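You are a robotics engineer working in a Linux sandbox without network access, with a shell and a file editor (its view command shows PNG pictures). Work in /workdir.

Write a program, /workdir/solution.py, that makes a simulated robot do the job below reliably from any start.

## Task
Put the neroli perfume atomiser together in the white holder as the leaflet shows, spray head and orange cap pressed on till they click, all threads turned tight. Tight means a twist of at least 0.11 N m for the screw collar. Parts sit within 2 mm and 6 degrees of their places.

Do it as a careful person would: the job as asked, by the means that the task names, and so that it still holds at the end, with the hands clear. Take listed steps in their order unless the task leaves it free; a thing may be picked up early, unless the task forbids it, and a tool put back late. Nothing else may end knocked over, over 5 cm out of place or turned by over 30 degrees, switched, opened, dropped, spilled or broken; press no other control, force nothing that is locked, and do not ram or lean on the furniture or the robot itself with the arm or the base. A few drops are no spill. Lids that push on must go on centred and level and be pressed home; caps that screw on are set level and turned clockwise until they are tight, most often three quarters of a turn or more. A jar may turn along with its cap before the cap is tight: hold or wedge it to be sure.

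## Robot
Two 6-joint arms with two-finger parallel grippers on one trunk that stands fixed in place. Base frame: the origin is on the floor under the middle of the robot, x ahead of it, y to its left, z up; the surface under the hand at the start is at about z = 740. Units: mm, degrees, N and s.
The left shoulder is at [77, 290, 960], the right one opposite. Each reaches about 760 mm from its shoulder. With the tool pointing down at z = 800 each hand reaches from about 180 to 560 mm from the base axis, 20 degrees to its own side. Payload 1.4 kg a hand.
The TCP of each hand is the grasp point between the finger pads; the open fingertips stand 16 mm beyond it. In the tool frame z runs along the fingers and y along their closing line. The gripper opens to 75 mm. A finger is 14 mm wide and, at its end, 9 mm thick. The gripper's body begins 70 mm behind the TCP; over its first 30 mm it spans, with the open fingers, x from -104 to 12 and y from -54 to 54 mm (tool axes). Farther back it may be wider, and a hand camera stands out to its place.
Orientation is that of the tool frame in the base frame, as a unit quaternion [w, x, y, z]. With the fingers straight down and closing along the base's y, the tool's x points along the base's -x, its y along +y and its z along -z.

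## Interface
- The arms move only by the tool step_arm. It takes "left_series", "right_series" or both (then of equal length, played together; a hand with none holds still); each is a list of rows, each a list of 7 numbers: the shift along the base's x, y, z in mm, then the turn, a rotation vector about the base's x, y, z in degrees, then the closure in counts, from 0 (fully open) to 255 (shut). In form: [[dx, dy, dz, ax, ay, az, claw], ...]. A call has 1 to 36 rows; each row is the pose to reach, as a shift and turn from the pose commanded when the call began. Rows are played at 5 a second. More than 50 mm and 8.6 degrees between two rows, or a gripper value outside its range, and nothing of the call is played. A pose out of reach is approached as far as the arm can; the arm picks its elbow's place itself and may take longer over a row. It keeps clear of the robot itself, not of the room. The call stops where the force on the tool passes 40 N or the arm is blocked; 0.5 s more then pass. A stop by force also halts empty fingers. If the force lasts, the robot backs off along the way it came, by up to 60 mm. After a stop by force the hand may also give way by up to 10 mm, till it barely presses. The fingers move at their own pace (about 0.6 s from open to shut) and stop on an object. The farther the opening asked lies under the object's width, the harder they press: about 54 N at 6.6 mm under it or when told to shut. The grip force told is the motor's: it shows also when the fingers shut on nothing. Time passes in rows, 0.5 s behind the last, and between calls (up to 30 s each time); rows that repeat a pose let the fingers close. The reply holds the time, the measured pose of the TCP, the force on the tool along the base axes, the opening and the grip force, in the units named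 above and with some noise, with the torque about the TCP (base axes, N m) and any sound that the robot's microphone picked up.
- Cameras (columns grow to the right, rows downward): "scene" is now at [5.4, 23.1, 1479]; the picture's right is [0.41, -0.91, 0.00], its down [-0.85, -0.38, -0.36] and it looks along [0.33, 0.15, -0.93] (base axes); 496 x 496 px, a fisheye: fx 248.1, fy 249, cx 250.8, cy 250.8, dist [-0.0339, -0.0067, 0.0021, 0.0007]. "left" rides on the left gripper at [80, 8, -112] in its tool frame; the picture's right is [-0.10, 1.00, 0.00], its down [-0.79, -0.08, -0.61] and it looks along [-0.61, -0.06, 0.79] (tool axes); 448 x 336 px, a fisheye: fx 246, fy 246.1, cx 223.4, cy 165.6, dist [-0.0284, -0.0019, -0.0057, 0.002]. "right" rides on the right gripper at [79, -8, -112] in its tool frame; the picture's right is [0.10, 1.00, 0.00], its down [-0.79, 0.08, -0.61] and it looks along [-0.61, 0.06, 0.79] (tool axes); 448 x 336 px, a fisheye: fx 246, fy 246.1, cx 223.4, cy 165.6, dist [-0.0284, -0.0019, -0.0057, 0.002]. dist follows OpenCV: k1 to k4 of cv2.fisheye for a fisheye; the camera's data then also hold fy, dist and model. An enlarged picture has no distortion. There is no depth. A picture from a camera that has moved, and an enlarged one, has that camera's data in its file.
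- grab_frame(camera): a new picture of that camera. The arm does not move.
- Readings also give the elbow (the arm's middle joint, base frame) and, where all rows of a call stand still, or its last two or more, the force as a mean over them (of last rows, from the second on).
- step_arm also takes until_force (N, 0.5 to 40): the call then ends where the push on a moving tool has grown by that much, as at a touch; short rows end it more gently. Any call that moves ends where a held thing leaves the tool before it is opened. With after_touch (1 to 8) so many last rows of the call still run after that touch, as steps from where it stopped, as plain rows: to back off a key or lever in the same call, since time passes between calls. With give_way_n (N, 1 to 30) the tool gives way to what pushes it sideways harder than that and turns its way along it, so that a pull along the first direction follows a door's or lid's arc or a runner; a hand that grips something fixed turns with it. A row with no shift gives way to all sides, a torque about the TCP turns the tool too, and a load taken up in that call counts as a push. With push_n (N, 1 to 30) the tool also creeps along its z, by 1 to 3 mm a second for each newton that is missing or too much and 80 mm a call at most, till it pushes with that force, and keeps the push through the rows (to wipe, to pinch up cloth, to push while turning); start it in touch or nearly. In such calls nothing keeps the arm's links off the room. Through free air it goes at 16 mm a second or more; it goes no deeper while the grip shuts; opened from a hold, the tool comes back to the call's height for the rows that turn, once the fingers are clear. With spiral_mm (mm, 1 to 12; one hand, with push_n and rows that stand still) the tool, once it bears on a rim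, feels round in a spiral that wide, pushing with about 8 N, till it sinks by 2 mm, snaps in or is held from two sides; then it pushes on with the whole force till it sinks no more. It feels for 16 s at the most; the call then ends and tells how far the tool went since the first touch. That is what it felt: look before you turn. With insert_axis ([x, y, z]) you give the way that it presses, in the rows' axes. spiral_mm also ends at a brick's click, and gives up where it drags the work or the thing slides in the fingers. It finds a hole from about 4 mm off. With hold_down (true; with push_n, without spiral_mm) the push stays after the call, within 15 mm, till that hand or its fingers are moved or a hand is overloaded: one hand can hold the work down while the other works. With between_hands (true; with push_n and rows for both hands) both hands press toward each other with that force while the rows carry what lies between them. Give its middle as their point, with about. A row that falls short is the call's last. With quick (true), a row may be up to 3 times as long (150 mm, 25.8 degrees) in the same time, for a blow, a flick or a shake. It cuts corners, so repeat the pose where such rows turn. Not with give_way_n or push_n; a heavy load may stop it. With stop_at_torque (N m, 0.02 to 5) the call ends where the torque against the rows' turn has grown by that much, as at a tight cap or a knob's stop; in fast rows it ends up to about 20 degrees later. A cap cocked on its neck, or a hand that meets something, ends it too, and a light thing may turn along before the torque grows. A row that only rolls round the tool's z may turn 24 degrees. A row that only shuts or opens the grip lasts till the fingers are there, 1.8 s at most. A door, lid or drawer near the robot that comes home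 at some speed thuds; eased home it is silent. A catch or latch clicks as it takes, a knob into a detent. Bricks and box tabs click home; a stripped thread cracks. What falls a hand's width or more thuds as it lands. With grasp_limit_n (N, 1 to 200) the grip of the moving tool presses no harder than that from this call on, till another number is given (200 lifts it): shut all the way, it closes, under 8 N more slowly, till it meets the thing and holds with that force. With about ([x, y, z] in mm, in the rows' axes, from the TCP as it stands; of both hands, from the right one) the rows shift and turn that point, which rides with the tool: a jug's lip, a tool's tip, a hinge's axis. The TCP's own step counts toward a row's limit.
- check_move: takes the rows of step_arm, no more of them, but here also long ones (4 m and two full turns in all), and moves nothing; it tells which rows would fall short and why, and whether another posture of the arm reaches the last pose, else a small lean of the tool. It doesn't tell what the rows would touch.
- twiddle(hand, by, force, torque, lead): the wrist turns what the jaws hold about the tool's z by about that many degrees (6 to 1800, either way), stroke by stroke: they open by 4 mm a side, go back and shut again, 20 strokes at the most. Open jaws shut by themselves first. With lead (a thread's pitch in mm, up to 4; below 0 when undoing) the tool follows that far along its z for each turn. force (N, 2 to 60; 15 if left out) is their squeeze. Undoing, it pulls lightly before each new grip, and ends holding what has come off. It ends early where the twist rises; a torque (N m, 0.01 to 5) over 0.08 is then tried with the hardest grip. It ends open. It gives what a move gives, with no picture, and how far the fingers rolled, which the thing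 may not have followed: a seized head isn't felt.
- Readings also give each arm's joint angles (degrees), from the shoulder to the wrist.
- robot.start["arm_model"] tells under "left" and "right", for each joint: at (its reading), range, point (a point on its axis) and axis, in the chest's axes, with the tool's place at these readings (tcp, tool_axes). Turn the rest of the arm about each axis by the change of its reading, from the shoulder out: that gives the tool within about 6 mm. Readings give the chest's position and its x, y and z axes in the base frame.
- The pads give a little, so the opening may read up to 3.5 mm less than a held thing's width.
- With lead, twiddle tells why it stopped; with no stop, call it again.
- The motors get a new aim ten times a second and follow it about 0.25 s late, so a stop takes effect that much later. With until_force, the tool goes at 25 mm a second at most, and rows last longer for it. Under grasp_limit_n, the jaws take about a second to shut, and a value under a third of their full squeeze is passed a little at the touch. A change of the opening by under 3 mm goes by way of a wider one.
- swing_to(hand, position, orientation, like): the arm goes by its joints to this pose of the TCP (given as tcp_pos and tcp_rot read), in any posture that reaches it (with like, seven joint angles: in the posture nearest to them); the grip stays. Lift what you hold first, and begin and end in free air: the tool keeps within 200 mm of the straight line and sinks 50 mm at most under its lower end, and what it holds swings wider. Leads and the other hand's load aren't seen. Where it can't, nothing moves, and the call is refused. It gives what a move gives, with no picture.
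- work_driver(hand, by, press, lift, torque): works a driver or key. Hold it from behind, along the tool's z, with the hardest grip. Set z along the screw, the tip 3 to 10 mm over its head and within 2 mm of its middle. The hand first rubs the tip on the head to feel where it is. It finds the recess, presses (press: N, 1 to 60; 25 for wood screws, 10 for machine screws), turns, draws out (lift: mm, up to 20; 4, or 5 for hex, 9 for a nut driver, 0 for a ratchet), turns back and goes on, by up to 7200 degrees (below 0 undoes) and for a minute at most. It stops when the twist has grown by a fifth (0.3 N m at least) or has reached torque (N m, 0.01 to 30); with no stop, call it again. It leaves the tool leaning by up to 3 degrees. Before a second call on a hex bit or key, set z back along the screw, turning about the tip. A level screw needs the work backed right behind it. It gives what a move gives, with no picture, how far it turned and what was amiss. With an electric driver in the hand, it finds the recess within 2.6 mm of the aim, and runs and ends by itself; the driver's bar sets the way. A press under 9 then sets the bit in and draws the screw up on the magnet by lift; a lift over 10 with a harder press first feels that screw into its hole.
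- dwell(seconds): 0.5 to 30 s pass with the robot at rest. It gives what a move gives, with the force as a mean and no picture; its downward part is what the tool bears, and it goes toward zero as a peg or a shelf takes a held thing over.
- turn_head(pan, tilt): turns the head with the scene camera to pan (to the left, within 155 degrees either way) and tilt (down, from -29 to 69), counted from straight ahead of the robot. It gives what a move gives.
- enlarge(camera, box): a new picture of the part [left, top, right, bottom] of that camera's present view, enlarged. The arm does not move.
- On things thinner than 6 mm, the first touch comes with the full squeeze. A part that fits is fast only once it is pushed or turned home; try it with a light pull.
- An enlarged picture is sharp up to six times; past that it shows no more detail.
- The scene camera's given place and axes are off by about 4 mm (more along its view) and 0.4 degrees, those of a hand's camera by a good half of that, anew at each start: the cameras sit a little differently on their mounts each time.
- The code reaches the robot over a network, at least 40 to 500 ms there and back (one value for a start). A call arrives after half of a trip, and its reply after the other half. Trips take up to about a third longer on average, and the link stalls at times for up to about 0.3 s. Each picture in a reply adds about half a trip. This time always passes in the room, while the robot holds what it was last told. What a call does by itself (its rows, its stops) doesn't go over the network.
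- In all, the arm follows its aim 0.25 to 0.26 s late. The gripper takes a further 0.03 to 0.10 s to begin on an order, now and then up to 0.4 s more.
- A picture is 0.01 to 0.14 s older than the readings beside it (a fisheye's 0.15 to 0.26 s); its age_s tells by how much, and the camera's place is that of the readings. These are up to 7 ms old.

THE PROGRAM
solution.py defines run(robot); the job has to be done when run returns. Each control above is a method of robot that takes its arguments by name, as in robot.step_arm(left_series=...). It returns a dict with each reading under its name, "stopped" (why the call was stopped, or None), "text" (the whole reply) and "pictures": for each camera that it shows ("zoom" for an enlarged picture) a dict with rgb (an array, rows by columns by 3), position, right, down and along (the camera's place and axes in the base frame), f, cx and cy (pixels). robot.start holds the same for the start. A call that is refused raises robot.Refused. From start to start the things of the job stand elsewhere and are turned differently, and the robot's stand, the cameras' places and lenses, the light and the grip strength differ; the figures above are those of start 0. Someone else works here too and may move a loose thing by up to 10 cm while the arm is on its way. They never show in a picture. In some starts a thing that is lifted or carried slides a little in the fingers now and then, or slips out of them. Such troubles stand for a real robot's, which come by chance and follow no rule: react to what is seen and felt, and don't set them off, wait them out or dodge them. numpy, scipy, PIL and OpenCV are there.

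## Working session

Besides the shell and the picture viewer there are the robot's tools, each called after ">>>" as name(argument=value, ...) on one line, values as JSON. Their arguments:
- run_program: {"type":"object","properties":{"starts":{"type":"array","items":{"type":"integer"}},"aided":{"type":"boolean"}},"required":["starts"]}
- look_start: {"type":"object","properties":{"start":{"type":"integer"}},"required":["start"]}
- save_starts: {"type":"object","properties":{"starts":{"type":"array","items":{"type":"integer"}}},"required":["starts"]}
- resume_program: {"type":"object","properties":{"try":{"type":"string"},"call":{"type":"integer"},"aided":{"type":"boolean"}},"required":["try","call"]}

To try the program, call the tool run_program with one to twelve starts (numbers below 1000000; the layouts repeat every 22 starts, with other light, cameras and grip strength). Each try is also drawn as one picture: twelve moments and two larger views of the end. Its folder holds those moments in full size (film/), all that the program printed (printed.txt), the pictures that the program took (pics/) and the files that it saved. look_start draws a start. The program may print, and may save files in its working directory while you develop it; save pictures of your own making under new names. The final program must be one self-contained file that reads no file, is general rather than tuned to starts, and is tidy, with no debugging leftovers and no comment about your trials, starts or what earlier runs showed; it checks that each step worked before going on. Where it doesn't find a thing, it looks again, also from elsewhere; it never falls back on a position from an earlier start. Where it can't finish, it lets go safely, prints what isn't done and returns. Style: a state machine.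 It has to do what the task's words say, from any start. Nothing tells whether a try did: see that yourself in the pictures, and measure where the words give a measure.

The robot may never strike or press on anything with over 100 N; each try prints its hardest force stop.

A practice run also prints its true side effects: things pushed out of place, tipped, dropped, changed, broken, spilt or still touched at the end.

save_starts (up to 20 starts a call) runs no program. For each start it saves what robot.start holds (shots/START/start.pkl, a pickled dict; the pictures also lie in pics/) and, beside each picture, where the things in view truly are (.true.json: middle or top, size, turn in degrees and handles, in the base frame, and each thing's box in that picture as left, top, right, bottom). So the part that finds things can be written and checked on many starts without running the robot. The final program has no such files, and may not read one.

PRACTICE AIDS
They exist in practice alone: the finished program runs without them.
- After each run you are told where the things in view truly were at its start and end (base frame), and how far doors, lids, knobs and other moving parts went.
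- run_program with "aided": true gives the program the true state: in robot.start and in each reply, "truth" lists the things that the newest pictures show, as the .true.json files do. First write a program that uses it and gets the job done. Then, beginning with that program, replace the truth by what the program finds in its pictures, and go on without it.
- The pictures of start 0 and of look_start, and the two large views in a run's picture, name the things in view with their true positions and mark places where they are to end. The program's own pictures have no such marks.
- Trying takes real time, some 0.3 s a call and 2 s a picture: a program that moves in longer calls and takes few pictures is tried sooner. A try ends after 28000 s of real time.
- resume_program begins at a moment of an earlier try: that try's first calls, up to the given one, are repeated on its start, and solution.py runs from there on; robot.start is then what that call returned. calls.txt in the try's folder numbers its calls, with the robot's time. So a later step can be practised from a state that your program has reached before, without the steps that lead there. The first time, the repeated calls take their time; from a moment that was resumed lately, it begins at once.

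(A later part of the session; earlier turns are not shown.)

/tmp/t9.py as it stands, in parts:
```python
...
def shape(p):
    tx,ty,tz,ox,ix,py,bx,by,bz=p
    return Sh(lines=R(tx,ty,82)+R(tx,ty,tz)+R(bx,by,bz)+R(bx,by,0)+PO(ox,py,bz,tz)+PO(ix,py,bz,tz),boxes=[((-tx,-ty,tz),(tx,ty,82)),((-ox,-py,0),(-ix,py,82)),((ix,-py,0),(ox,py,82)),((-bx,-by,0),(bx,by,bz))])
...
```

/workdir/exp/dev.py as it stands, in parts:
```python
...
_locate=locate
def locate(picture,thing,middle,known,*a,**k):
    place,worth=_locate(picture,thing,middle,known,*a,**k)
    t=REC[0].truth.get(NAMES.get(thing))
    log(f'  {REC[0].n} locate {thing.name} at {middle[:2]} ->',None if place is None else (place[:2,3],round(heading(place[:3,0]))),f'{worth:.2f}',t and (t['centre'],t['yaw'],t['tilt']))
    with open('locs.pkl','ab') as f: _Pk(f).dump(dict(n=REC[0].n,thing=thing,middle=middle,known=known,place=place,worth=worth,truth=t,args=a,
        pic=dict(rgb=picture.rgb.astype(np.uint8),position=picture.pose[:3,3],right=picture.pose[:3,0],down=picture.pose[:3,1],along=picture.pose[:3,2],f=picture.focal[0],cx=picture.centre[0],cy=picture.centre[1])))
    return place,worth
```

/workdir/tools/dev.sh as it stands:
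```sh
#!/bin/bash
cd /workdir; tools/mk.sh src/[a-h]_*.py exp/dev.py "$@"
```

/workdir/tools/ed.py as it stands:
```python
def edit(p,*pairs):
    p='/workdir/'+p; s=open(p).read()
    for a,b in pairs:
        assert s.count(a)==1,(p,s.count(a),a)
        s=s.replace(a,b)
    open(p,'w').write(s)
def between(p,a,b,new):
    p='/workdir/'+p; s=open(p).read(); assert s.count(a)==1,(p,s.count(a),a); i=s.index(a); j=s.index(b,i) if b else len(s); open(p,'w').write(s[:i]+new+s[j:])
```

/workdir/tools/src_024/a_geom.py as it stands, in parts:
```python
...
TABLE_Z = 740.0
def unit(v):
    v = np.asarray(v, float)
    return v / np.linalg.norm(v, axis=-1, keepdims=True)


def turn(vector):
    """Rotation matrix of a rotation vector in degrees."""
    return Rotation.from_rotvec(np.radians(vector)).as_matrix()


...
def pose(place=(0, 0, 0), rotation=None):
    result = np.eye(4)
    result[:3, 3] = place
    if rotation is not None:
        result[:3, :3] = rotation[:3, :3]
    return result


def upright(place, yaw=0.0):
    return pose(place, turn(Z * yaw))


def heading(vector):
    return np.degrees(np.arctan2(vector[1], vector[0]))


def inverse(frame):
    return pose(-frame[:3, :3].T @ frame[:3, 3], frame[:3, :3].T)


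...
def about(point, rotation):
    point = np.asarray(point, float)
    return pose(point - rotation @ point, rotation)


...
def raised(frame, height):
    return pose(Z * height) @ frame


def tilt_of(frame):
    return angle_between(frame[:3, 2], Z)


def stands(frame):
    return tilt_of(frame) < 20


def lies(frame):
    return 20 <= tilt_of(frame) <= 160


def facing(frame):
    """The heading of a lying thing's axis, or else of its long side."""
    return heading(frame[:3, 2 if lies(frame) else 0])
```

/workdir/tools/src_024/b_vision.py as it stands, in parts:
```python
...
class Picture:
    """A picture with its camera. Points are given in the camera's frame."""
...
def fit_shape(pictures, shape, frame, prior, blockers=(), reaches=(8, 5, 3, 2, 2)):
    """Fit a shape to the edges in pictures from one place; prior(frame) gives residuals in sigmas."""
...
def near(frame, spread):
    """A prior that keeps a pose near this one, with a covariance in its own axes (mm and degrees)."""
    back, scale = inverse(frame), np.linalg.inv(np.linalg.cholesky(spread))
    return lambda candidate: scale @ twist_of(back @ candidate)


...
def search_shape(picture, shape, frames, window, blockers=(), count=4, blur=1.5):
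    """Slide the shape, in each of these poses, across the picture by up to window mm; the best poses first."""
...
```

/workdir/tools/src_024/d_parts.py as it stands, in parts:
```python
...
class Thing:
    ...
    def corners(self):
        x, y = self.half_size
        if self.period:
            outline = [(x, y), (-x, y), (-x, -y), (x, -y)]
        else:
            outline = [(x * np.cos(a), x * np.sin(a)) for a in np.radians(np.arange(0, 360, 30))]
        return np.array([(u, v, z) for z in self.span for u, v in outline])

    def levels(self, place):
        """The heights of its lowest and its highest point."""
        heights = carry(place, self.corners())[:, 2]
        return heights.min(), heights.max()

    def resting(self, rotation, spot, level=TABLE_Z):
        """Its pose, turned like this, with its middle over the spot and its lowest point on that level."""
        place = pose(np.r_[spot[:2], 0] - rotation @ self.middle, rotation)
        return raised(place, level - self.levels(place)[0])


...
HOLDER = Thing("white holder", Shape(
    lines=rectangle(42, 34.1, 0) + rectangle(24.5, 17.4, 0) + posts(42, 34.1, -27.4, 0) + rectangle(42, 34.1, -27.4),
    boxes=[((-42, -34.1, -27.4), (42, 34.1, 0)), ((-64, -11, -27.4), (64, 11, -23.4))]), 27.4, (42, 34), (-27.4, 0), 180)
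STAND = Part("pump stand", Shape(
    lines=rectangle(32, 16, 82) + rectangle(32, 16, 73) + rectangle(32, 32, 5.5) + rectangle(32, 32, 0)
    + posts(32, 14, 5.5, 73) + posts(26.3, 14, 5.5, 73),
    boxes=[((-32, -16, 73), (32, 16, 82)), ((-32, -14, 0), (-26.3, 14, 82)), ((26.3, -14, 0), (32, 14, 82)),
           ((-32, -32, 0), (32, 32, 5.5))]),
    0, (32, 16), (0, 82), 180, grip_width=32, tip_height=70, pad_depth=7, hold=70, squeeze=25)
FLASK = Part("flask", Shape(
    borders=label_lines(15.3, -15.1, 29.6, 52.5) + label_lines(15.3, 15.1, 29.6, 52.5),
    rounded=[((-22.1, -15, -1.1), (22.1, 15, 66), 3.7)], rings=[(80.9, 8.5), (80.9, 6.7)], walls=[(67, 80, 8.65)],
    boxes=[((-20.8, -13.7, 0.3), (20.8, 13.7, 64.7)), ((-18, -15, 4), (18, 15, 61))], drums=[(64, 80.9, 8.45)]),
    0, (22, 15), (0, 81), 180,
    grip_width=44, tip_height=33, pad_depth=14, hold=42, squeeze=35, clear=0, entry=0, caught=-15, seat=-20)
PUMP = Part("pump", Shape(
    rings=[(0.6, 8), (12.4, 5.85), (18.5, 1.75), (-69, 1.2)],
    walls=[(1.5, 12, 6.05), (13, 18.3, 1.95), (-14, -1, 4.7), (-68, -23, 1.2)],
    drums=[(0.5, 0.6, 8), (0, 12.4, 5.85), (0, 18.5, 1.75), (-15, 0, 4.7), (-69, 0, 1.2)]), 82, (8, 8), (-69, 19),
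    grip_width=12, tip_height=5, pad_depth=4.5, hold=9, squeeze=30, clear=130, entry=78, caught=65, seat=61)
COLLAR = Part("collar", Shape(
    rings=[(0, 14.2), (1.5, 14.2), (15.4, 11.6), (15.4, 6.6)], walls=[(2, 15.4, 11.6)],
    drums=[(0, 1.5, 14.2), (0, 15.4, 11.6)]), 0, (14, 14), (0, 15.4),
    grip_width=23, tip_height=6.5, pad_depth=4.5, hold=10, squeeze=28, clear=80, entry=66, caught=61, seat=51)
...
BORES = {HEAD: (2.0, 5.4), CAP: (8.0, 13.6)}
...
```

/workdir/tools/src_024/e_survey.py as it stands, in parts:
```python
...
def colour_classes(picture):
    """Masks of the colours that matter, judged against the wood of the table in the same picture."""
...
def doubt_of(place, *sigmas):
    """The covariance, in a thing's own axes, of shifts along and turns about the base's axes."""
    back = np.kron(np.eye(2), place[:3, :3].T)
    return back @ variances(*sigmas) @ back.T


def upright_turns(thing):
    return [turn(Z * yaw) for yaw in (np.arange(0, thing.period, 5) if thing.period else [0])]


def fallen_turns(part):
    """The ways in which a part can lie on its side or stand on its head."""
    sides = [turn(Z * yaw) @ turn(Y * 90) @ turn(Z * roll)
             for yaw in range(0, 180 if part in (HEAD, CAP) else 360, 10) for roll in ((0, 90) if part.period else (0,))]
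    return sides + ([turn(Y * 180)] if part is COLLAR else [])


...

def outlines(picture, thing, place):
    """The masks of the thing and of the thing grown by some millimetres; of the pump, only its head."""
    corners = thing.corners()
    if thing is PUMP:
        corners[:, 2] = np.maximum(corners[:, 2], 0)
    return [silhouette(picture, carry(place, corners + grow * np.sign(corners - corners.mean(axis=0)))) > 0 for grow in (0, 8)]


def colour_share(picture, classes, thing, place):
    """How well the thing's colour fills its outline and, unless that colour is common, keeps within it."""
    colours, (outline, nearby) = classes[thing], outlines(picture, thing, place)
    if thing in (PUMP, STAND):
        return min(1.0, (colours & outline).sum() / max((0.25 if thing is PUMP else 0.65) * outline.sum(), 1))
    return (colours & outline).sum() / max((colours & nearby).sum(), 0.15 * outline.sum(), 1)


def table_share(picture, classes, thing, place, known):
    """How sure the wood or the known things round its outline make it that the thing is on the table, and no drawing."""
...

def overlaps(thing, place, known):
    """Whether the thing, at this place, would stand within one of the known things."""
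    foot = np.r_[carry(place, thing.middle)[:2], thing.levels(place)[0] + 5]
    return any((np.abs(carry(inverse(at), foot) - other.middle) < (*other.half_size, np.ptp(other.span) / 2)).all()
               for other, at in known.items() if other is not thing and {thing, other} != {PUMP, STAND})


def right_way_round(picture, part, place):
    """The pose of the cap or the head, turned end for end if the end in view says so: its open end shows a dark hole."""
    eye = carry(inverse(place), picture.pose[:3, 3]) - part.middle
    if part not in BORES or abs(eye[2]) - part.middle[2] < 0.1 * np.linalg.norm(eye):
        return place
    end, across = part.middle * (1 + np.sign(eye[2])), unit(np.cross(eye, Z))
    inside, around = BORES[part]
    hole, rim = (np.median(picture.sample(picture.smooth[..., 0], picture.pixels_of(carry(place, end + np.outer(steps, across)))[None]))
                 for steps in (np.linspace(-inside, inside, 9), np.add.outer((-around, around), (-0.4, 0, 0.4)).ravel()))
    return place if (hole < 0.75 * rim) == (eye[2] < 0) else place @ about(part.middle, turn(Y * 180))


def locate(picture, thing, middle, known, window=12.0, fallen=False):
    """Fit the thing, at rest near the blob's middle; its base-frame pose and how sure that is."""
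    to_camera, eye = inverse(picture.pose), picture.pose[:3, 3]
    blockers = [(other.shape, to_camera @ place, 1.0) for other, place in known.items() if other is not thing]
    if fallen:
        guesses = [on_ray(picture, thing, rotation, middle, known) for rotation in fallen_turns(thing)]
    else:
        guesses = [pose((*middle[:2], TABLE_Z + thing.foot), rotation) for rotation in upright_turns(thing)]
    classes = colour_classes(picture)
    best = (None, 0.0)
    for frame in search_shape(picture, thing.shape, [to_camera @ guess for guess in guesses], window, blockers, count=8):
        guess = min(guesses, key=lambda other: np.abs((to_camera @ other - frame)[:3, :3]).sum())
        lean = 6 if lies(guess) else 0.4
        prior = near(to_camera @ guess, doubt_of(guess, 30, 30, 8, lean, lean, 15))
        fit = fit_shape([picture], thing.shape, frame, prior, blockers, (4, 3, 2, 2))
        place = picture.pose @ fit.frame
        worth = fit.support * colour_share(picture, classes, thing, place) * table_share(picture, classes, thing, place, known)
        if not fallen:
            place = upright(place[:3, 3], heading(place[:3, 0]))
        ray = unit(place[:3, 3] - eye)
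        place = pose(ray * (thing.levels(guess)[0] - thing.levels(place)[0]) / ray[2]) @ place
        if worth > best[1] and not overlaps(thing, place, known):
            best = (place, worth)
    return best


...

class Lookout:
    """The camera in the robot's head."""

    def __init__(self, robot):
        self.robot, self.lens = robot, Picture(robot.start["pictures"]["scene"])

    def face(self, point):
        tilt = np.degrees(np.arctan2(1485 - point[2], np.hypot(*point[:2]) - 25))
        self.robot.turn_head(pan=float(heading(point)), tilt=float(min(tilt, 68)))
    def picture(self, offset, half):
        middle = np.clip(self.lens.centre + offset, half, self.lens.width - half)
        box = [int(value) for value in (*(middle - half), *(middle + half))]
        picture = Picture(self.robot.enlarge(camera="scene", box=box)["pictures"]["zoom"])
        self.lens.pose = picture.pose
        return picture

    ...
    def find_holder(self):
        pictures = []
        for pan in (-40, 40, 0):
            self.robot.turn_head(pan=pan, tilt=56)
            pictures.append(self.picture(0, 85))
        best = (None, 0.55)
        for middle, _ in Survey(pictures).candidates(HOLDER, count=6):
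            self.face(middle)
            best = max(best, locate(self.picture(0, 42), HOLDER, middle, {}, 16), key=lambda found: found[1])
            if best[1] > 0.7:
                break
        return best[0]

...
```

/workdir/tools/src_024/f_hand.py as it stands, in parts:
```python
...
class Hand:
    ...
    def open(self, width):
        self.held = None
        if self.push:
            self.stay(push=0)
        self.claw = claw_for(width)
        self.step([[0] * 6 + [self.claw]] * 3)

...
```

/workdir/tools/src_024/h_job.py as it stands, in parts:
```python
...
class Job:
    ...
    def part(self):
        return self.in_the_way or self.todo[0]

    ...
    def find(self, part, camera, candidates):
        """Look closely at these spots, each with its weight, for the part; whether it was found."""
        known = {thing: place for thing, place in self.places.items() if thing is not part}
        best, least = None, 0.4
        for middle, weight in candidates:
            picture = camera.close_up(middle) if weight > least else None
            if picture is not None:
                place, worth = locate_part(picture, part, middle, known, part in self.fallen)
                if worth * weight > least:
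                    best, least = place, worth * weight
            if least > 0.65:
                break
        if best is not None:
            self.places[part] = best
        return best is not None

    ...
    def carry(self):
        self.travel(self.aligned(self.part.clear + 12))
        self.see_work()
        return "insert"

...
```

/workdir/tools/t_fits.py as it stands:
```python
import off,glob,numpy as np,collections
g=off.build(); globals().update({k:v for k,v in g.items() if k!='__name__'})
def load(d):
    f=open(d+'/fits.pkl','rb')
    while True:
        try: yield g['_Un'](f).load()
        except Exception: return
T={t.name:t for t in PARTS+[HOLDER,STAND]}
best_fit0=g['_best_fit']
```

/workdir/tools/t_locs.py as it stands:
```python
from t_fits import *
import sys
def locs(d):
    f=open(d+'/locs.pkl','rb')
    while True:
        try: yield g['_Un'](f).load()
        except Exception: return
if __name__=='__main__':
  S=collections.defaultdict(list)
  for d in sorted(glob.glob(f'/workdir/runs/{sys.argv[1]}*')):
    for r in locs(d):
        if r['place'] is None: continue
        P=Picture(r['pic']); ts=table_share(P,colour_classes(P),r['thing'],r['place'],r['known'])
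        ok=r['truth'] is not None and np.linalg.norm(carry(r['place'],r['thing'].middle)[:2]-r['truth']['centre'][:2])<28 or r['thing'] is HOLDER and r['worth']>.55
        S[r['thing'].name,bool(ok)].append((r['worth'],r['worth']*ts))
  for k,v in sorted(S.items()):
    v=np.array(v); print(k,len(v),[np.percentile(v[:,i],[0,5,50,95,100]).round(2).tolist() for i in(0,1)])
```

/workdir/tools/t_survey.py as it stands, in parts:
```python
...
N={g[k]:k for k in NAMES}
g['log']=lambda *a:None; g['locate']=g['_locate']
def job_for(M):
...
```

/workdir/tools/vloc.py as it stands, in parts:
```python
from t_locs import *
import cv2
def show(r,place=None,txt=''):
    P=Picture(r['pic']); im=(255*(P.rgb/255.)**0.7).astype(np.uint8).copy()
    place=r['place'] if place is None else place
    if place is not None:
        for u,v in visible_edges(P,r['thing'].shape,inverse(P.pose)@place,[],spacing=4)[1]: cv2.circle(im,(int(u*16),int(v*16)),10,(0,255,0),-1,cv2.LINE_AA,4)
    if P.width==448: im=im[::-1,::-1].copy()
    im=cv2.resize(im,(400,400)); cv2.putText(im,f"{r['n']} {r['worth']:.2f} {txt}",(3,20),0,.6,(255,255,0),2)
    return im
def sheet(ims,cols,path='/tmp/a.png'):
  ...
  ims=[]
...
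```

```bash
cd /workdir; for d in runs/021_* runs/024_*; do echo $d $(grep -c . $d/log.txt) $(grep "^DROP" $d/log.txt | awk '{print $2 $3}' | tr '\n' ' ') $(grep "locate" $d/log.txt | grep -v "0)$" | grep -v None$ | awk '{print $3}' | sort | uniq -c | tr '\n' ' '); done; tools/py - <<'E'
from t_locs import *
r=next(locs('/workdir/runs/021_start44')); print(r.keys())
E
```

```text
runs/021_start34 3
runs/021_start44 3
runs/021_start46 4
runs/021_start47 5
runs/021_start50 5
runs/021_start54 4
runs/021_start57 4
runs/021_start58 5
runs/021_start59 4
runs/021_start60 5
runs/021_start61 3
runs/021_start63 6
runs/024_start88 512 flaskgrasp
runs/024_start89 616 flaskcarry orangecap orangecap
runs/024_start90 378 flaskgrasp flaskcarry 132 flask 8 pump
runs/024_start91 470 flaskgrasp collarinsert orangecap
runs/024_start92 568 flaskcarry orangecap
runs/024_start93 327 flaskcarry
runs/024_start94 601 flaskgrasp flaskcarry orangecap
runs/024_start95 286 flaskcarry
runs/024_start96 530 flaskgrasp orangecap
runs/024_start97 376 flaskcarry
dict_keys(['n', 'thing', 'middle', 'known', 'place', 'worth', 'truth', 'args', 'pic'])
```

```bash
cd /workdir; for s in 89 91 92 94 96; do echo "## $s"; grep -v "^  [0-9]* [lr] " runs/024_start$s/log.txt | cut -c1-170 | sed 's/np.float64//g; s/ rss=.*//; s/ sig=.*dist/ dist/' | grep -A14 "^DROP" | grep "DROP\|^==\|locate \(orange\|flask\|collar\)" | head -24; done
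```

```text
## 89
DROP flask carry [413.3 179.3 844.3]
== 57 regain flask t=108
== 61 survey flask t=113
  67 locate collar at [ 300.7 -130.7] -> (array([ 300.7, -130.7]), 0) 0.91 ([306.0, -123.0, 748.0], -130.0, 0)
  69 locate orange cap at [546.6 -44.4] -> (array([546.6, -44.4]), 0) 0.89 ([553.0, -36.0, 761.0], 123.0, 0)
  74 locate flask at [414.7 169.2] -> (array([413.2, 178.4]), 71) 0.72 ([418.0, 186.0, 780.0], 71.0, 0)
  74 locate flask at [414.7 169.2] -> (array([440.2, 226.2]), 170) 0.36 ([418.0, 186.0, 780.0], 71.0, 0)
== 74 plan flask t=145
== 75 approach flask t=151
  78 locate flask at [413.2 178.4] -> (array([409. , 180.4]), 71) 0.72 ([418.0, 186.0, 780.0], 71.0, 0)
DROP orange cap grasp [546.8 -45.4 771.6]
== 453 regain orange cap t=1159
== 456 carry orange cap t=1166
DROP orange cap carry [548.1 -46.9 915. ]
== 460 regain orange cap t=1176
== 463 survey orange cap t=1180
  472 locate orange cap at [543.1 -43.9] -> (array([541.6, -44.2]), 0) 0.85 ([548.0, -36.0, 761.0], 121.0, 0)
  472 locate orange cap at [543.1 -43.9] -> (array([563.7, -46.3]), 171) 0.56 ([548.0, -36.0, 761.0], 121.0, 0)
== 472 plan orange cap t=1203
== 473 approach orange cap t=1210
  476 locate orange cap at [541.6 -44.2] -> (array([540.2, -44.1]), 0) 0.81 ([548.0, -36.0, 761.0], 121.0, 0)
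  476 locate orange cap at [541.6 -44.2] -> (array([525. , -46.5]), 9) 0.45 ([548.0, -36.0, 761.0], 121.0, 0)
== 484 grasp orange cap t=1233
## 91
DROP flask grasp [ 415.3 -215.6  793.2]
== 45 regain flask t=104
== 48 carry flask t=109
== 53 insert flask t=124
== 66 judge flask t=145
DROP collar insert [ 414.8 -314.3  845.2]
== 189 regain collar t=416
== 193 carry collar t=426
== 196 insert collar t=436
== 211 judge collar t=472
DROP orange cap grasp [ 512.7 -465.5  773.8]
== 361 regain orange cap t=962
== 364 carry orange cap t=968
== 370 insert orange cap t=987
== 388 judge orange cap t=1025
== 390 press orange cap t=1031
## 92
DROP flask carry [342.1 131.2 805. ]
== 48 regain flask t=93
== 51 survey flask t=96
  57 locate collar at [ 503.3 -142. ] -> (array([ 503.3, -142. ]), 0) 0.92 ([509.0, -144.0, 748.0], 84.0, 0)
  59 locate orange cap at [522.8 -44.1] -> (array([523. , -44.1]), 0) 0.86 ([529.0, -45.0, 761.0], -160.0, 0)
  64 locate flask at [346.7 130.1] -> (array([342.1, 129.3]), 113) 0.80 ([346.0, 129.0, 780.0], 113.0, 0)
  64 locate flask at [346.7 130.1] -> (array([371.4, 140.2]), -68) 0.36 ([346.0, 129.0, 780.0], 113.0, 0)
== 64 plan flask t=125
== 68 approach flask t=136
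DROP orange cap grasp [525.1 -42.8 786. ]
== 428 regain orange cap t=995
== 431 carry orange cap t=1001
== 437 insert orange cap t=1017
== 449 judge orange cap t=1041
## 94
DROP flask grasp [ 451.2 -267.1  796.1]
== 49 regain flask t=105
== 52 carry flask t=110
DROP flask carry [ 454.1 -267.4  832.7]
== 54 regain flask t=115
== 57 put_aside flask t=121
== 57 set_down flask t=123
== 68 survey flask t=152
  74 locate flask at [ 341.5 -301.2] -> (array([ 336.7, -303.3]), 111) 0.64 ([336.0, -305.0, 780.0], -68.0, 0)
  74 locate flask at [ 341.5 -301.2] -> (array([ 331.6, -269.5]), -96) 0.47 ([336.0, -305.0, 780.0], -68.0, 0)
  76 locate collar at [ 417.2 -220.1] -> (array([ 416.9, -220.1]), 0) 0.94 ([417.0, -222.0, 748.0], -5.0, 0)
DROP orange cap insert [ 454.5 -346.9  903.3]
== 464 regain orange cap t=1177
== 467 inspect orange cap t=1182
== 469 verify orange cap t=1186
== 471 plan orange cap t=1190
== 471 approach orange cap t=1192
== 476 grasp orange cap t=1204
## 96
DROP flask grasp [ 420.1 -190.   788.3]
== 48 regain flask t=97
== 51 carry flask t=101
== 56 insert flask t=115
== 74 judge flask t=139
== 76 release flask t=143
DROP orange cap grasp [ 370.4 -288.3  773.6]
== 395 regain orange cap t=985
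== 398 carry orange cap t=990
== 404 insert orange cap t=1006
== 418 judge orange cap t=1031
```

```bash
cd /workdir; cat > tools/t_fallen.py <<'E'
from vloc import *
import pickle,time
R=pickle.load(open('/workdir/tools/fallen.pkl','rb'))
g['locate']=g['_locate']
ims=[]
for r in R:
    P=Picture(r['pic']); part=T[r['thing']]; known={T[k]:v for k,v in r['known'].items()}
    t0=time.time(); place,worth=g['locate_part'](P,part,r['middle'],known,True)
    t=r['truth']
    print(r['run'],r['n'],r['thing'],P.width,f'{worth:.2f}',None if place is None else (carry(place,part.middle)-t['centre'],round(tilt_of(place)),round(facing(place))),t['tilt'],f'{time.time()-t0:.1f}s')
    ims.append(cv2.resize(show(dict(pic=r['pic'],place=place,thing=part,n=r['n'],worth=worth),txt=r['run'][-2:]),(270,270),interpolation=cv2.INTER_AREA))
sheet(ims,6)
E
tools/py - <<'E'
from ed import *
between('src/e_survey.py','def fallen_turns(part):','def outlines(picture','''def fallen_turns(part, tilts=(90,)):
    """The ways in which a part can lie on its side, with its axis tilted so far."""
    yaws, rolls = range(0, 180 if part in BORES else 360, 10), (0, 90) if part.period else (0,)
    return [turn(Z * yaw) @ turn(Y * tilt) @ turn(Z * roll) for tilt, yaw, roll in itertools.product(tilts, yaws, rolls)]


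def flipped(part, place):
    return place @ about(part.middle, turn(Y * 180))


def on_ray(picture, thing, rotation, point, level):
    """The thing at rest on that level, turned like this, with its middle seen at this point."""
    eye, height = picture.pose[:3, 3], carry(thing.resting(rotation, point, level), thing.middle)[2]
    return thing.resting(rotation, eye + (point - eye) * (height - eye[2]) / (point[2] - eye[2]), level)


''')
between('src/e_survey.py','def overlaps(thing','def right_way_round','''def can_rest(thing, place, known):
    """Whether the thing is borne by the table or the holder at this place, and is clear of the known things."""
    core = carry(place, thing.middle + np.multiply.outer((0, 0.25, 0.5), thing.corners() - thing.middle).reshape(-1, 3))
    for other, at in known.items():
        inside = np.abs(carry(inverse(at), core) - other.middle) < (*other.half_size, np.ptp(other.span) / 2)
        if {thing, other} != {PUMP, STAND} and inside.all(axis=1).any():
            return False
    return thing.levels(place)[0] < TABLE_Z + 20 or (np.abs(carry(inverse(known[HOLDER]), core[0])[:2]) < (50, 42)).all()


''')
edit('src/e_survey.py',("else place @ about(part.middle, turn(Y * 180))\n\n\ndef locate(","else flipped(part, place)\n\n\ndef locate("))
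between('src/e_survey.py','def locate(picture','class Lookout','''def locate(picture, thing, guesses, known, window):
    """Fit the thing near one of these poses at rest; its base-frame pose and how sure that is."""
    to_camera, eye = inverse(picture.pose), picture.pose[:3, 3]
    blockers = [(other.shape, to_camera @ place, 1.0) for other, place in known.items()]
    classes = colour_classes(picture)
    best = (None, 0.0)
    for frame in search_shape(picture, thing.shape, [to_camera @ guess for guess in guesses], window, blockers, count=8):
        guess = min(guesses, key=lambda other: np.abs((to_camera @ other - frame)[:3, :3]).sum())
        lean = 6 if lies(guess) else 0.4
        prior = near(to_camera @ guess, doubt_of(guess, 30, 30, 8, lean, lean, 15))
        fit = fit_shape([picture], thing.shape, frame, prior, blockers, (4, 3, 2, 2))
        place = picture.pose @ fit.frame
        worth = fit.support * colour_share(picture, classes, thing, place) * table_share(picture, classes, thing, place, known)
        if stands(guess):
            place = upright(place[:3, 3], heading(place[:3, 0]))
        ray = unit(place[:3, 3] - eye)
        place = pose(ray * (thing.levels(guess)[0] - thing.levels(place)[0]) / ray[2]) @ place
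        if worth > best[1] and can_rest(thing, place, known):
            best = (place, worth)
    return best


def locate_part(picture, part, middle, known, fallen, earlier=None):
    """The pose of the part whose middle is seen near this point, and how sure that is.

    A fallen part may also lie on the holder or lean against something. The pump can stand only in its stand.
    """
    if part is PUMP and STAND in known and np.linalg.norm(middle[:2] - known[STAND][:2, 3]) < 6:
        return locate(picture, PUMP, [raised(known[STAND], PUMP.foot)], known, 2)
    ways = [] if part is PUMP else [(upright_turns(part), TABLE_Z, 1.0)]
    if fallen:
        ways.append((fallen_turns(part) + [turn(Y * 180)] * (part is COLLAR), TABLE_Z, 0.93))
        if np.linalg.norm(middle[:2] - known[HOLDER][:2, 3]) < 110:
            ways += [(fallen_turns(part), known[HOLDER][2, 3], 0.85), (fallen_turns(part, (62, 76, 104, 118)), TABLE_Z, 0.85)]
    window = {PUMP: 44, STAND: 25, FLASK: 22 + 12 * fallen}.get(part, 12)
    best, sure = None, 0.0
    for rotations, level, weight in ways:
        if weight > sure + 0.1:
            place, worth = locate(picture, part, [on_ray(picture, part, rotation, middle, level) for rotation in rotations], known, window)
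            best, sure = (place, weight * worth) if weight * worth > sure else (best, sure)
    if best is None or not fallen:
        return best, sure
    if part in BORES:
        turned = earlier is not None and best[:3, 2] @ earlier[:3, 2] < -0.5
        return right_way_round(picture, part, flipped(part, best) if turned else best), sure
    for guess in ([flipped(part, best)] if lies(best) else []) + ([] if earlier is None else [earlier]):
        place, worth = locate(picture, part, [guess], known, window)
        best, sure = (place, 0.9 * worth) if 0.9 * worth > sure else (best, sure)
    return best, sure


''')
edit('src/e_survey.py',("""            best = max(best, locate(self.picture(0, 42), HOLDER, middle, {}, 16), key=lambda found: found[1])
""","""            guesses = [HOLDER.resting(rotation, middle) for rotation in upright_turns(HOLDER)]
            best = max(best, locate(self.picture(0, 42), HOLDER, guesses, {}, 16), key=lambda found: found[1])
"""))
edit('src/h_job.py',("locate_part(picture, part, middle, known, part in self.fallen)","locate_part(picture, part, middle, known, part in self.fallen, self.places.get(part))"))
edit('exp/dev.py',("""def locate(picture,thing,middle,known,*a,**k):
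    place,worth=_locate(picture,thing,middle,known,*a,**k)""","""_locate_part=locate_part
def locate_part(picture,thing,middle,known,*a,**k):
    place,worth=_locate_part(picture,thing,middle,known,*a,**k)"""),("(place[:2,3],round(heading(place[:3,0])))","(carry(place,thing.middle),round(facing(place)),round(tilt_of(place)))"))
E
sed -i "s/g\['locate'\]=g\['_locate'\]//; s/g\['locate_part'\](P/g['_locate_part'](P/" tools/t_fallen.py; tools/py tools/t_fallen.py
```

```text
024_start88 347 spray head 496 0.72 (array([-4.8,  7. ,  0. ]), 0, 0) 90 0.3s
024_start88 350 spray head 448 0.67 (array([-4.3, -0.8,  0.3]), 88, 126) 90 0.4s
024_start88 353 spray head 448 0.76 (array([-6.7,  2.8,  0.3]), 93, -58) 90 0.4s
024_start88 356 spray head 448 0.68 (array([-5.1, -0.1,  0.1]), 89, 122) 90 0.3s
024_start88 359 spray head 448 0.74 (array([-7.7,  4.3,  0.3]), 93, -58) 90 0.4s
024_start90 80 flask 448 0.25 (array([-5.4, 20.5, -6.7]), 85, -110) 113 8.0s
024_start90 139 flask 448 0.23 (array([1.4, 2.6, 8.5]), 0, 115) 113 7.4s
024_start90 186 flask 448 0.32 (array([-15.6, -10.3,   8.5]), 0, 89) 113 6.3s
024_start90 189 flask 448 0.32 (array([-6.1, 30.3, -7.6]), 93, -117) 113 6.8s
024_start93 72 flask 496 0.60 (array([ 6.6, -5.5,  0. ]), 91, -46) 90 4.5s
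024_start93 78 flask 448 0.29 (array([ -8.8, -17.2,   6.7]), 90, 40) 90 8.9s
024_start93 90 flask 448 0.34 (array([ 26.5, -27.2, -26.4]), 88, 131) 90 8.9s
024_start93 130 flask 448 0.52 (array([ 34.3, -22. , -26.4]), 89, -43) 90 9.0s
024_start93 143 flask 448 0.35 (array([-5.6,  3.2,  7.2]), 91, 130) 90 8.6s
024_start95 69 flask 496 0.55 (array([2.1, 5.1, 0.5]), 90, 140) 90 4.9s
024_start95 72 flask 448 0.74 (array([2.4, 3.8, 0.5]), 91, -39) 90 9.5s
024_start95 74 flask 448 0.74 (array([3.1, 3.1, 0.5]), 91, -39) 90 9.8s
024_start95 114 flask 496 0.66 (array([3.2, 1.1, 0.2]), 90, 58) 90 1.9s
024_start95 126 flask 448 0.59 (array([3.4, 3. , 1.2]), 91, 58) 90 11.3s
024_start95 149 flask 496 0.66 (array([4.2, 0.2, 0.2]), 90, 53) 90 7.0s
024_start95 153 flask 448 0.62 (array([0.7, 0.7, 2.5]), 93, 54) 90 11.3s
024_start95 156 flask 448 0.48 (array([2.8, 1.4, 1.4]), 88, 53) 90 2.5s
024_start95 159 flask 448 0.65 (array([0.3, 0.5, 2.6]), 93, 54) 90 9.2s
024_start95 162 flask 448 0.43 (array([-2.8, -3.7,  2.4]), 87, 61) 90 2.5s
024_start97 80 flask 496 0.50 (array([-4.5,  0.6,  5.8]), 121, -57) 120 4.9s
024_start97 86 flask 448 0.40 (array([ 1.1,  9.4, -5.9]), 91, -89) 120 9.2s
024_start97 91 flask 448 0.30 (array([-8.3,  0.4, 11.5]), 0, 118) 120 10.3s
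024_start97 94 flask 448 0.42 (array([-9.8, 14.4, 11.5]), 0, 35) 120 9.0s
024_start97 115 flask 448 0.40 (array([-24.3,  37.8,  13.8]), 90, -49) 120 8.5s
```

View /tmp/a.png

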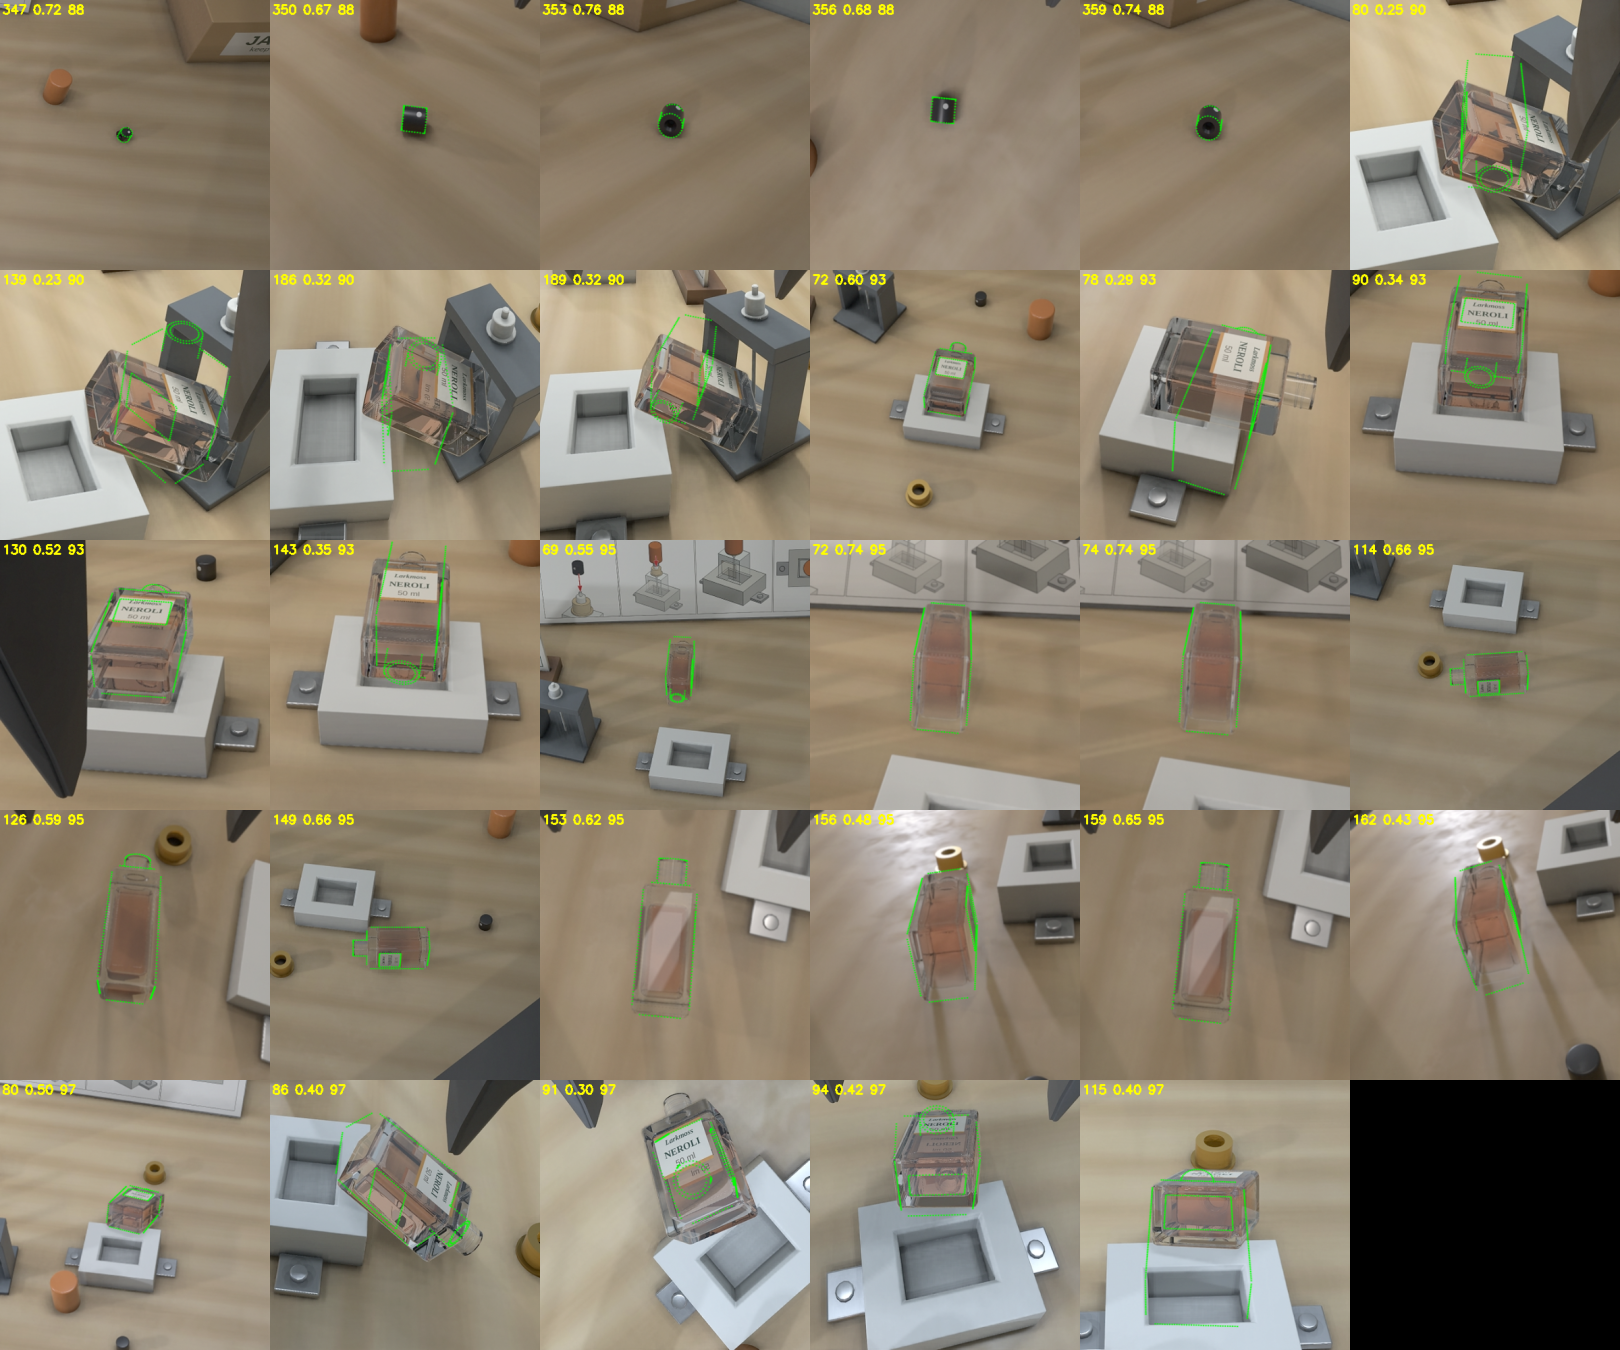

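```bash
cd /workdir; cat > /tmp/t2.py <<'E'
from vloc import *
import pickle,time,sys
R=[r for r in pickle.load(open('/workdir/tools/fallen.pkl','rb')) if r['thing']=='flask' and r['pic']['rgb'].shape[0]==448]
def shrink(pic,s):
    q=dict(pic); q['rgb']=cv2.resize(pic['rgb'],None,fx=s,fy=s,interpolation=cv2.INTER_AREA); s=q['rgb'].shape[0]/448
    q['f']=pic['f']*s; q['cx']=(pic['cx']+.5)*s-.5; q['cy']=(pic['cy']+.5)*s-.5; return q
tgt=float(sys.argv[1])
for r in R:
    s=tgt/(r['pic']['f']/np.linalg.norm(r['middle']-r['pic']['position']))
    P=Picture(shrink(r['pic'],s)); part=T[r['thing']]; known={T[k]:v for k,v in r['known'].items()}
    t0=time.time(); place,worth=g['_locate_part'](P,part,r['middle'],known,True)
    t=r['truth']
    print(r['run'][-2:],r['n'],f'{s:.2f} {worth:.2f}',None if place is None else (carry(place,part.middle)-t['centre'],round(tilt_of(place)),round(facing(place))),t['tilt'],f'{time.time()-t0:.1f}s')
E
(tools/py /tmp/t2.py 1.8 > /tmp/o1 &  tools/py /tmp/t2.py 1.2 > /tmp/o2; wait); paste /tmp/o1 /tmp/o2 | sed 's/array//g'
```

```text
90 80 0.55 0.28 (([-21.9, -12.4,  19.4]), 89, -101) 113 5.2s	90 80 0.37 0.35 (([-37. , -20.9,  20.7]), 92, 77) 113 3.6s
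90 139 0.55 0.28 (([-29.9, -15.2,  21. ]), 85, -103) 113 5.8s	90 139 0.37 0.38 (([-22.6, -14.9,  20.6]), 93, 137) 113 4.0s
90 186 0.70 0.40 (([-15.1,  -9.8,   8.5]), 0, 89) 113 5.9s	90 186 0.46 0.41 (([-12.5,   4.8,   8.5]), 0, 87) 113 3.7s
90 189 0.70 0.30 (([-5.2, 47.6, -7.5]), 87, 79) 113 5.6s	90 189 0.47 0.40 (([-4.4, 46.8, -7.9]), 88, 77) 113 3.9s
93 78 0.57 0.50 (([ 6.2, -6. , -0.3]), 90, -46) 90 5.4s	93 78 0.38 0.56 (([ 6.2, -6.1, -0.1]), 91, -47) 90 4.9s
93 90 0.56 0.55 (([ 26.8, -27.9, -26.8]), 88, 132) 90 5.4s	93 90 0.37 0.75 (([ 3.8, -3.9,  0.3]), 91, -47) 90 5.1s
93 130 0.55 0.67 (([ 36.1, -21.6, -26.5]), 89, -49) 90 4.7s	93 130 0.37 0.55 (([ 35.8, -21.6, -26.6]), 89, -49) 90 3.6s
93 143 0.56 0.57 (([ 4. , -4.7,  2.1]), 93, 133) 90 4.9s	93 143 0.37 0.75 (([ 4.4, -5.1,  0.3]), 91, -47) 90 2.0s
95 72 0.62 0.72 (([2.1, 4. , 0.6]), 91, -39) 90 6.1s	95 72 0.41 0.77 (([0.7, 4.5, 1.3]), 91, -39) 90 1.7s
95 74 0.61 0.72 (([2.9, 3.4, 0.7]), 91, -39) 90 4.6s	95 74 0.41 0.73 (([2. , 3.7, 1.2]), 91, -39) 90 3.5s
95 126 0.65 0.60 (([3.3, 3.1, 1.6]), 92, 59) 90 5.0s	95 126 0.44 0.72 (([2.6, 2.5, 1.6]), 88, 58) 90 3.9s
95 153 0.63 0.50 (([ 1.2, -0. ,  2.2]), 93, 53) 90 5.7s	95 153 0.42 0.64 (([0.5, 0.3, 0.9]), 91, 54) 90 3.7s
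95 156 0.63 0.60 (([3.4, 2.4, 0.4]), 90, 54) 90 1.4s	95 156 0.42 0.63 (([4.1, 3.6, 0.4]), 90, 53) 90 1.1s
95 159 0.63 0.55 (([0.4, 0.2, 1.7]), 92, 52) 90 4.3s	95 159 0.42 0.54 (([-0.4,  1. ,  1.7]), 89, 54) 90 3.4s
95 162 0.63 0.47 (([ -6. , -10.5,   1.7]), 88, -126) 90 1.3s	95 162 0.42 0.52 (([-10.4, -15.9,   2.5]), 93, -129) 90 1.1s
97 86 0.60 0.66 (([-6.5, -7.9,  5.4]), 121, -62) 120 5.4s	97 86 0.40 0.75 (([-6.8, -8. ,  6.2]), 121, -63) 120 3.4s
97 91 0.62 0.40 (([-9. , -0.3, 11.5]), 0, 120) 120 5.9s	97 91 0.41 0.58 (([-5.5, -5.1,  7.6]), 121, -65) 120 3.8s
97 94 0.62 0.42 (([-24.1,  32.2,  20.8]), 91, -49) 120 5.9s	97 94 0.41 0.47 (([-27. ,  30.7,  20.7]), 90, -61) 120 4.7s
97 115 0.54 0.44 (([-6.4, 18.6,  2.8]), 117, -47) 120 5.4s	97 115 0.36 0.42 (([-25.2,  39.7,  14.8]), 92, -48) 120 4.8s
```

```bash
cd /workdir; cat > /tmp/t3.py <<'E'
from vloc import *
import pickle,time,sys
R=[r for r in pickle.load(open('/workdir/tools/fallen.pkl','rb')) if r['thing']=='flask' and r['pic']['rgb'].shape[0]==448]
ims=[];TP=[]
for r in R:
    P=Picture(r['pic']); known={T[k]:v for k,v in r['known'].items()}; t=r['truth']; s=r['run'][-2:]
    fac,rolls={'90':(-12,(0,15,-15)),'93':(-46,(0,)),'97':(-60,(0,)),'95':(-39 if r['n']<100 else 55,(0,))}[s]
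    best=None; tc=inverse(P.pose); bl=[(o.shape,tc@p,1.0) for o,p in known.items()]
    for roll in rolls:
      for df in ((0,) if s!='90' else (-20,-10,0,10,20)):
        Rm=turn(Z*(fac+df))@turn(Y*t['tilt'])@turn(Z*(roll+(0 if s=='95' else 90)))
        guess=pose(np.array(t['centre'])-Rm@FLASK.middle,Rm)
        for fr in search_shape(P,FLASK.shape,[tc@guess],14,bl,count=3,blur=3):
            f=fit_shape([P],FLASK.shape,fr,near(tc@guess,doubt_of(guess,30,30,8,8,8,15)),bl,(10,6,4,3,2,2))
            if best is None or f.support>best.support: best=f
    place=P.pose@best.frame; cl=colour_classes(P)
    print(s,r['n'],f'{best.support:.2f} {colour_share(P,cl,FLASK,place):.2f} {table_share(P,cl,FLASK,place,known):.2f}',carry(place,FLASK.middle)-t['centre'],round(tilt_of(place)),round(facing(place)),FLASK.levels(place)[0].round(),can_rest(FLASK,place,known),place[2,:2].round(2))
    TP.append(place)
    ims.append(cv2.resize(show(dict(pic=r['pic'],place=place,thing=FLASK,n=r['n'],worth=best.support),txt=s),(300,300),interpolation=cv2.INTER_AREA))
sheet(ims,5); pickle.dump(TP,open('/tmp/tp.pkl','wb'))
E
tools/py /tmp/t3.py
```

```text
90 80 0.86 1.00 1.00 [-0.3 -3.  -0.6] 113 -13 740.0 False [-0.1  0.9]
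90 139 0.86 1.00 1.00 [ 0.2 -5.7 -0.8] 114 -13 740.0 False [-0.1  0.9]
90 186 0.91 1.00 1.00 [ 1.  -4.6 -0.8] 114 -14 739.0 False [-0.1  0.9]
90 189 0.91 1.00 1.00 [ 2.3 -6.9  1.6] 113 -14 742.0 False [-0.1  0.9]
93 78 0.71 0.72 1.00 [ 6.9 -4.6 -1.6] 91 -46 765.0 True [-0.  1.]
93 90 0.89 1.00 1.00 [ 4.8 -4.8 -1. ] 91 -47 766.0 True [-0.  1.]
93 130 0.70 0.92 1.00 [ 4.6 -5.2 -4. ] 92 -46 763.0 True [-0.  1.]
93 143 0.91 1.00 1.00 [ 5.2 -5.8 -0.6] 91 -47 766.0 True [-0.  1.]
95 72 0.80 1.00 1.00 [ 5.2  1.5 -1.9] 91 -39 738.0 True [-1. -0.]
95 74 0.79 1.00 1.00 [ 5.2  1.5 -1.2] 91 -39 738.0 True [-1. -0.]
95 126 0.58 0.93 1.00 [ 5.8  8.5 -0.1] 90 58 739.0 True [-1.  0.]
95 153 0.76 0.91 1.00 [0.6 0.5 1.7] 93 54 739.0 True [-1.  0.]
95 156 0.59 1.00 1.00 [4.  3.5 0.1] 90 54 740.0 True [-1. -0.]
95 159 0.76 0.94 1.00 [0.2 0.2 1.5] 93 54 739.0 True [-1.  0.]
95 162 0.59 1.00 1.00 [ 1.7 -0.2  1.8] 91 54 741.0 True [-1.  0.]
97 86 0.72 1.00 1.00 [-0.8 -2.8 -2.3] 121 -63 731.0 True [-0.1  0.8]
97 91 0.72 0.69 1.00 [-4.9 -2.3 -2.5] 122 -64 730.0 True [-0.1  0.8]
97 94 0.74 1.00 1.00 [-5.  -0.3  1.8] 121 -63 734.0 True [-0.1  0.8]
97 115 0.79 1.00 1.00 [ 0.5 -4.1 -6.6] 121 -64 726.0 True [-0.1  0.8]
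```

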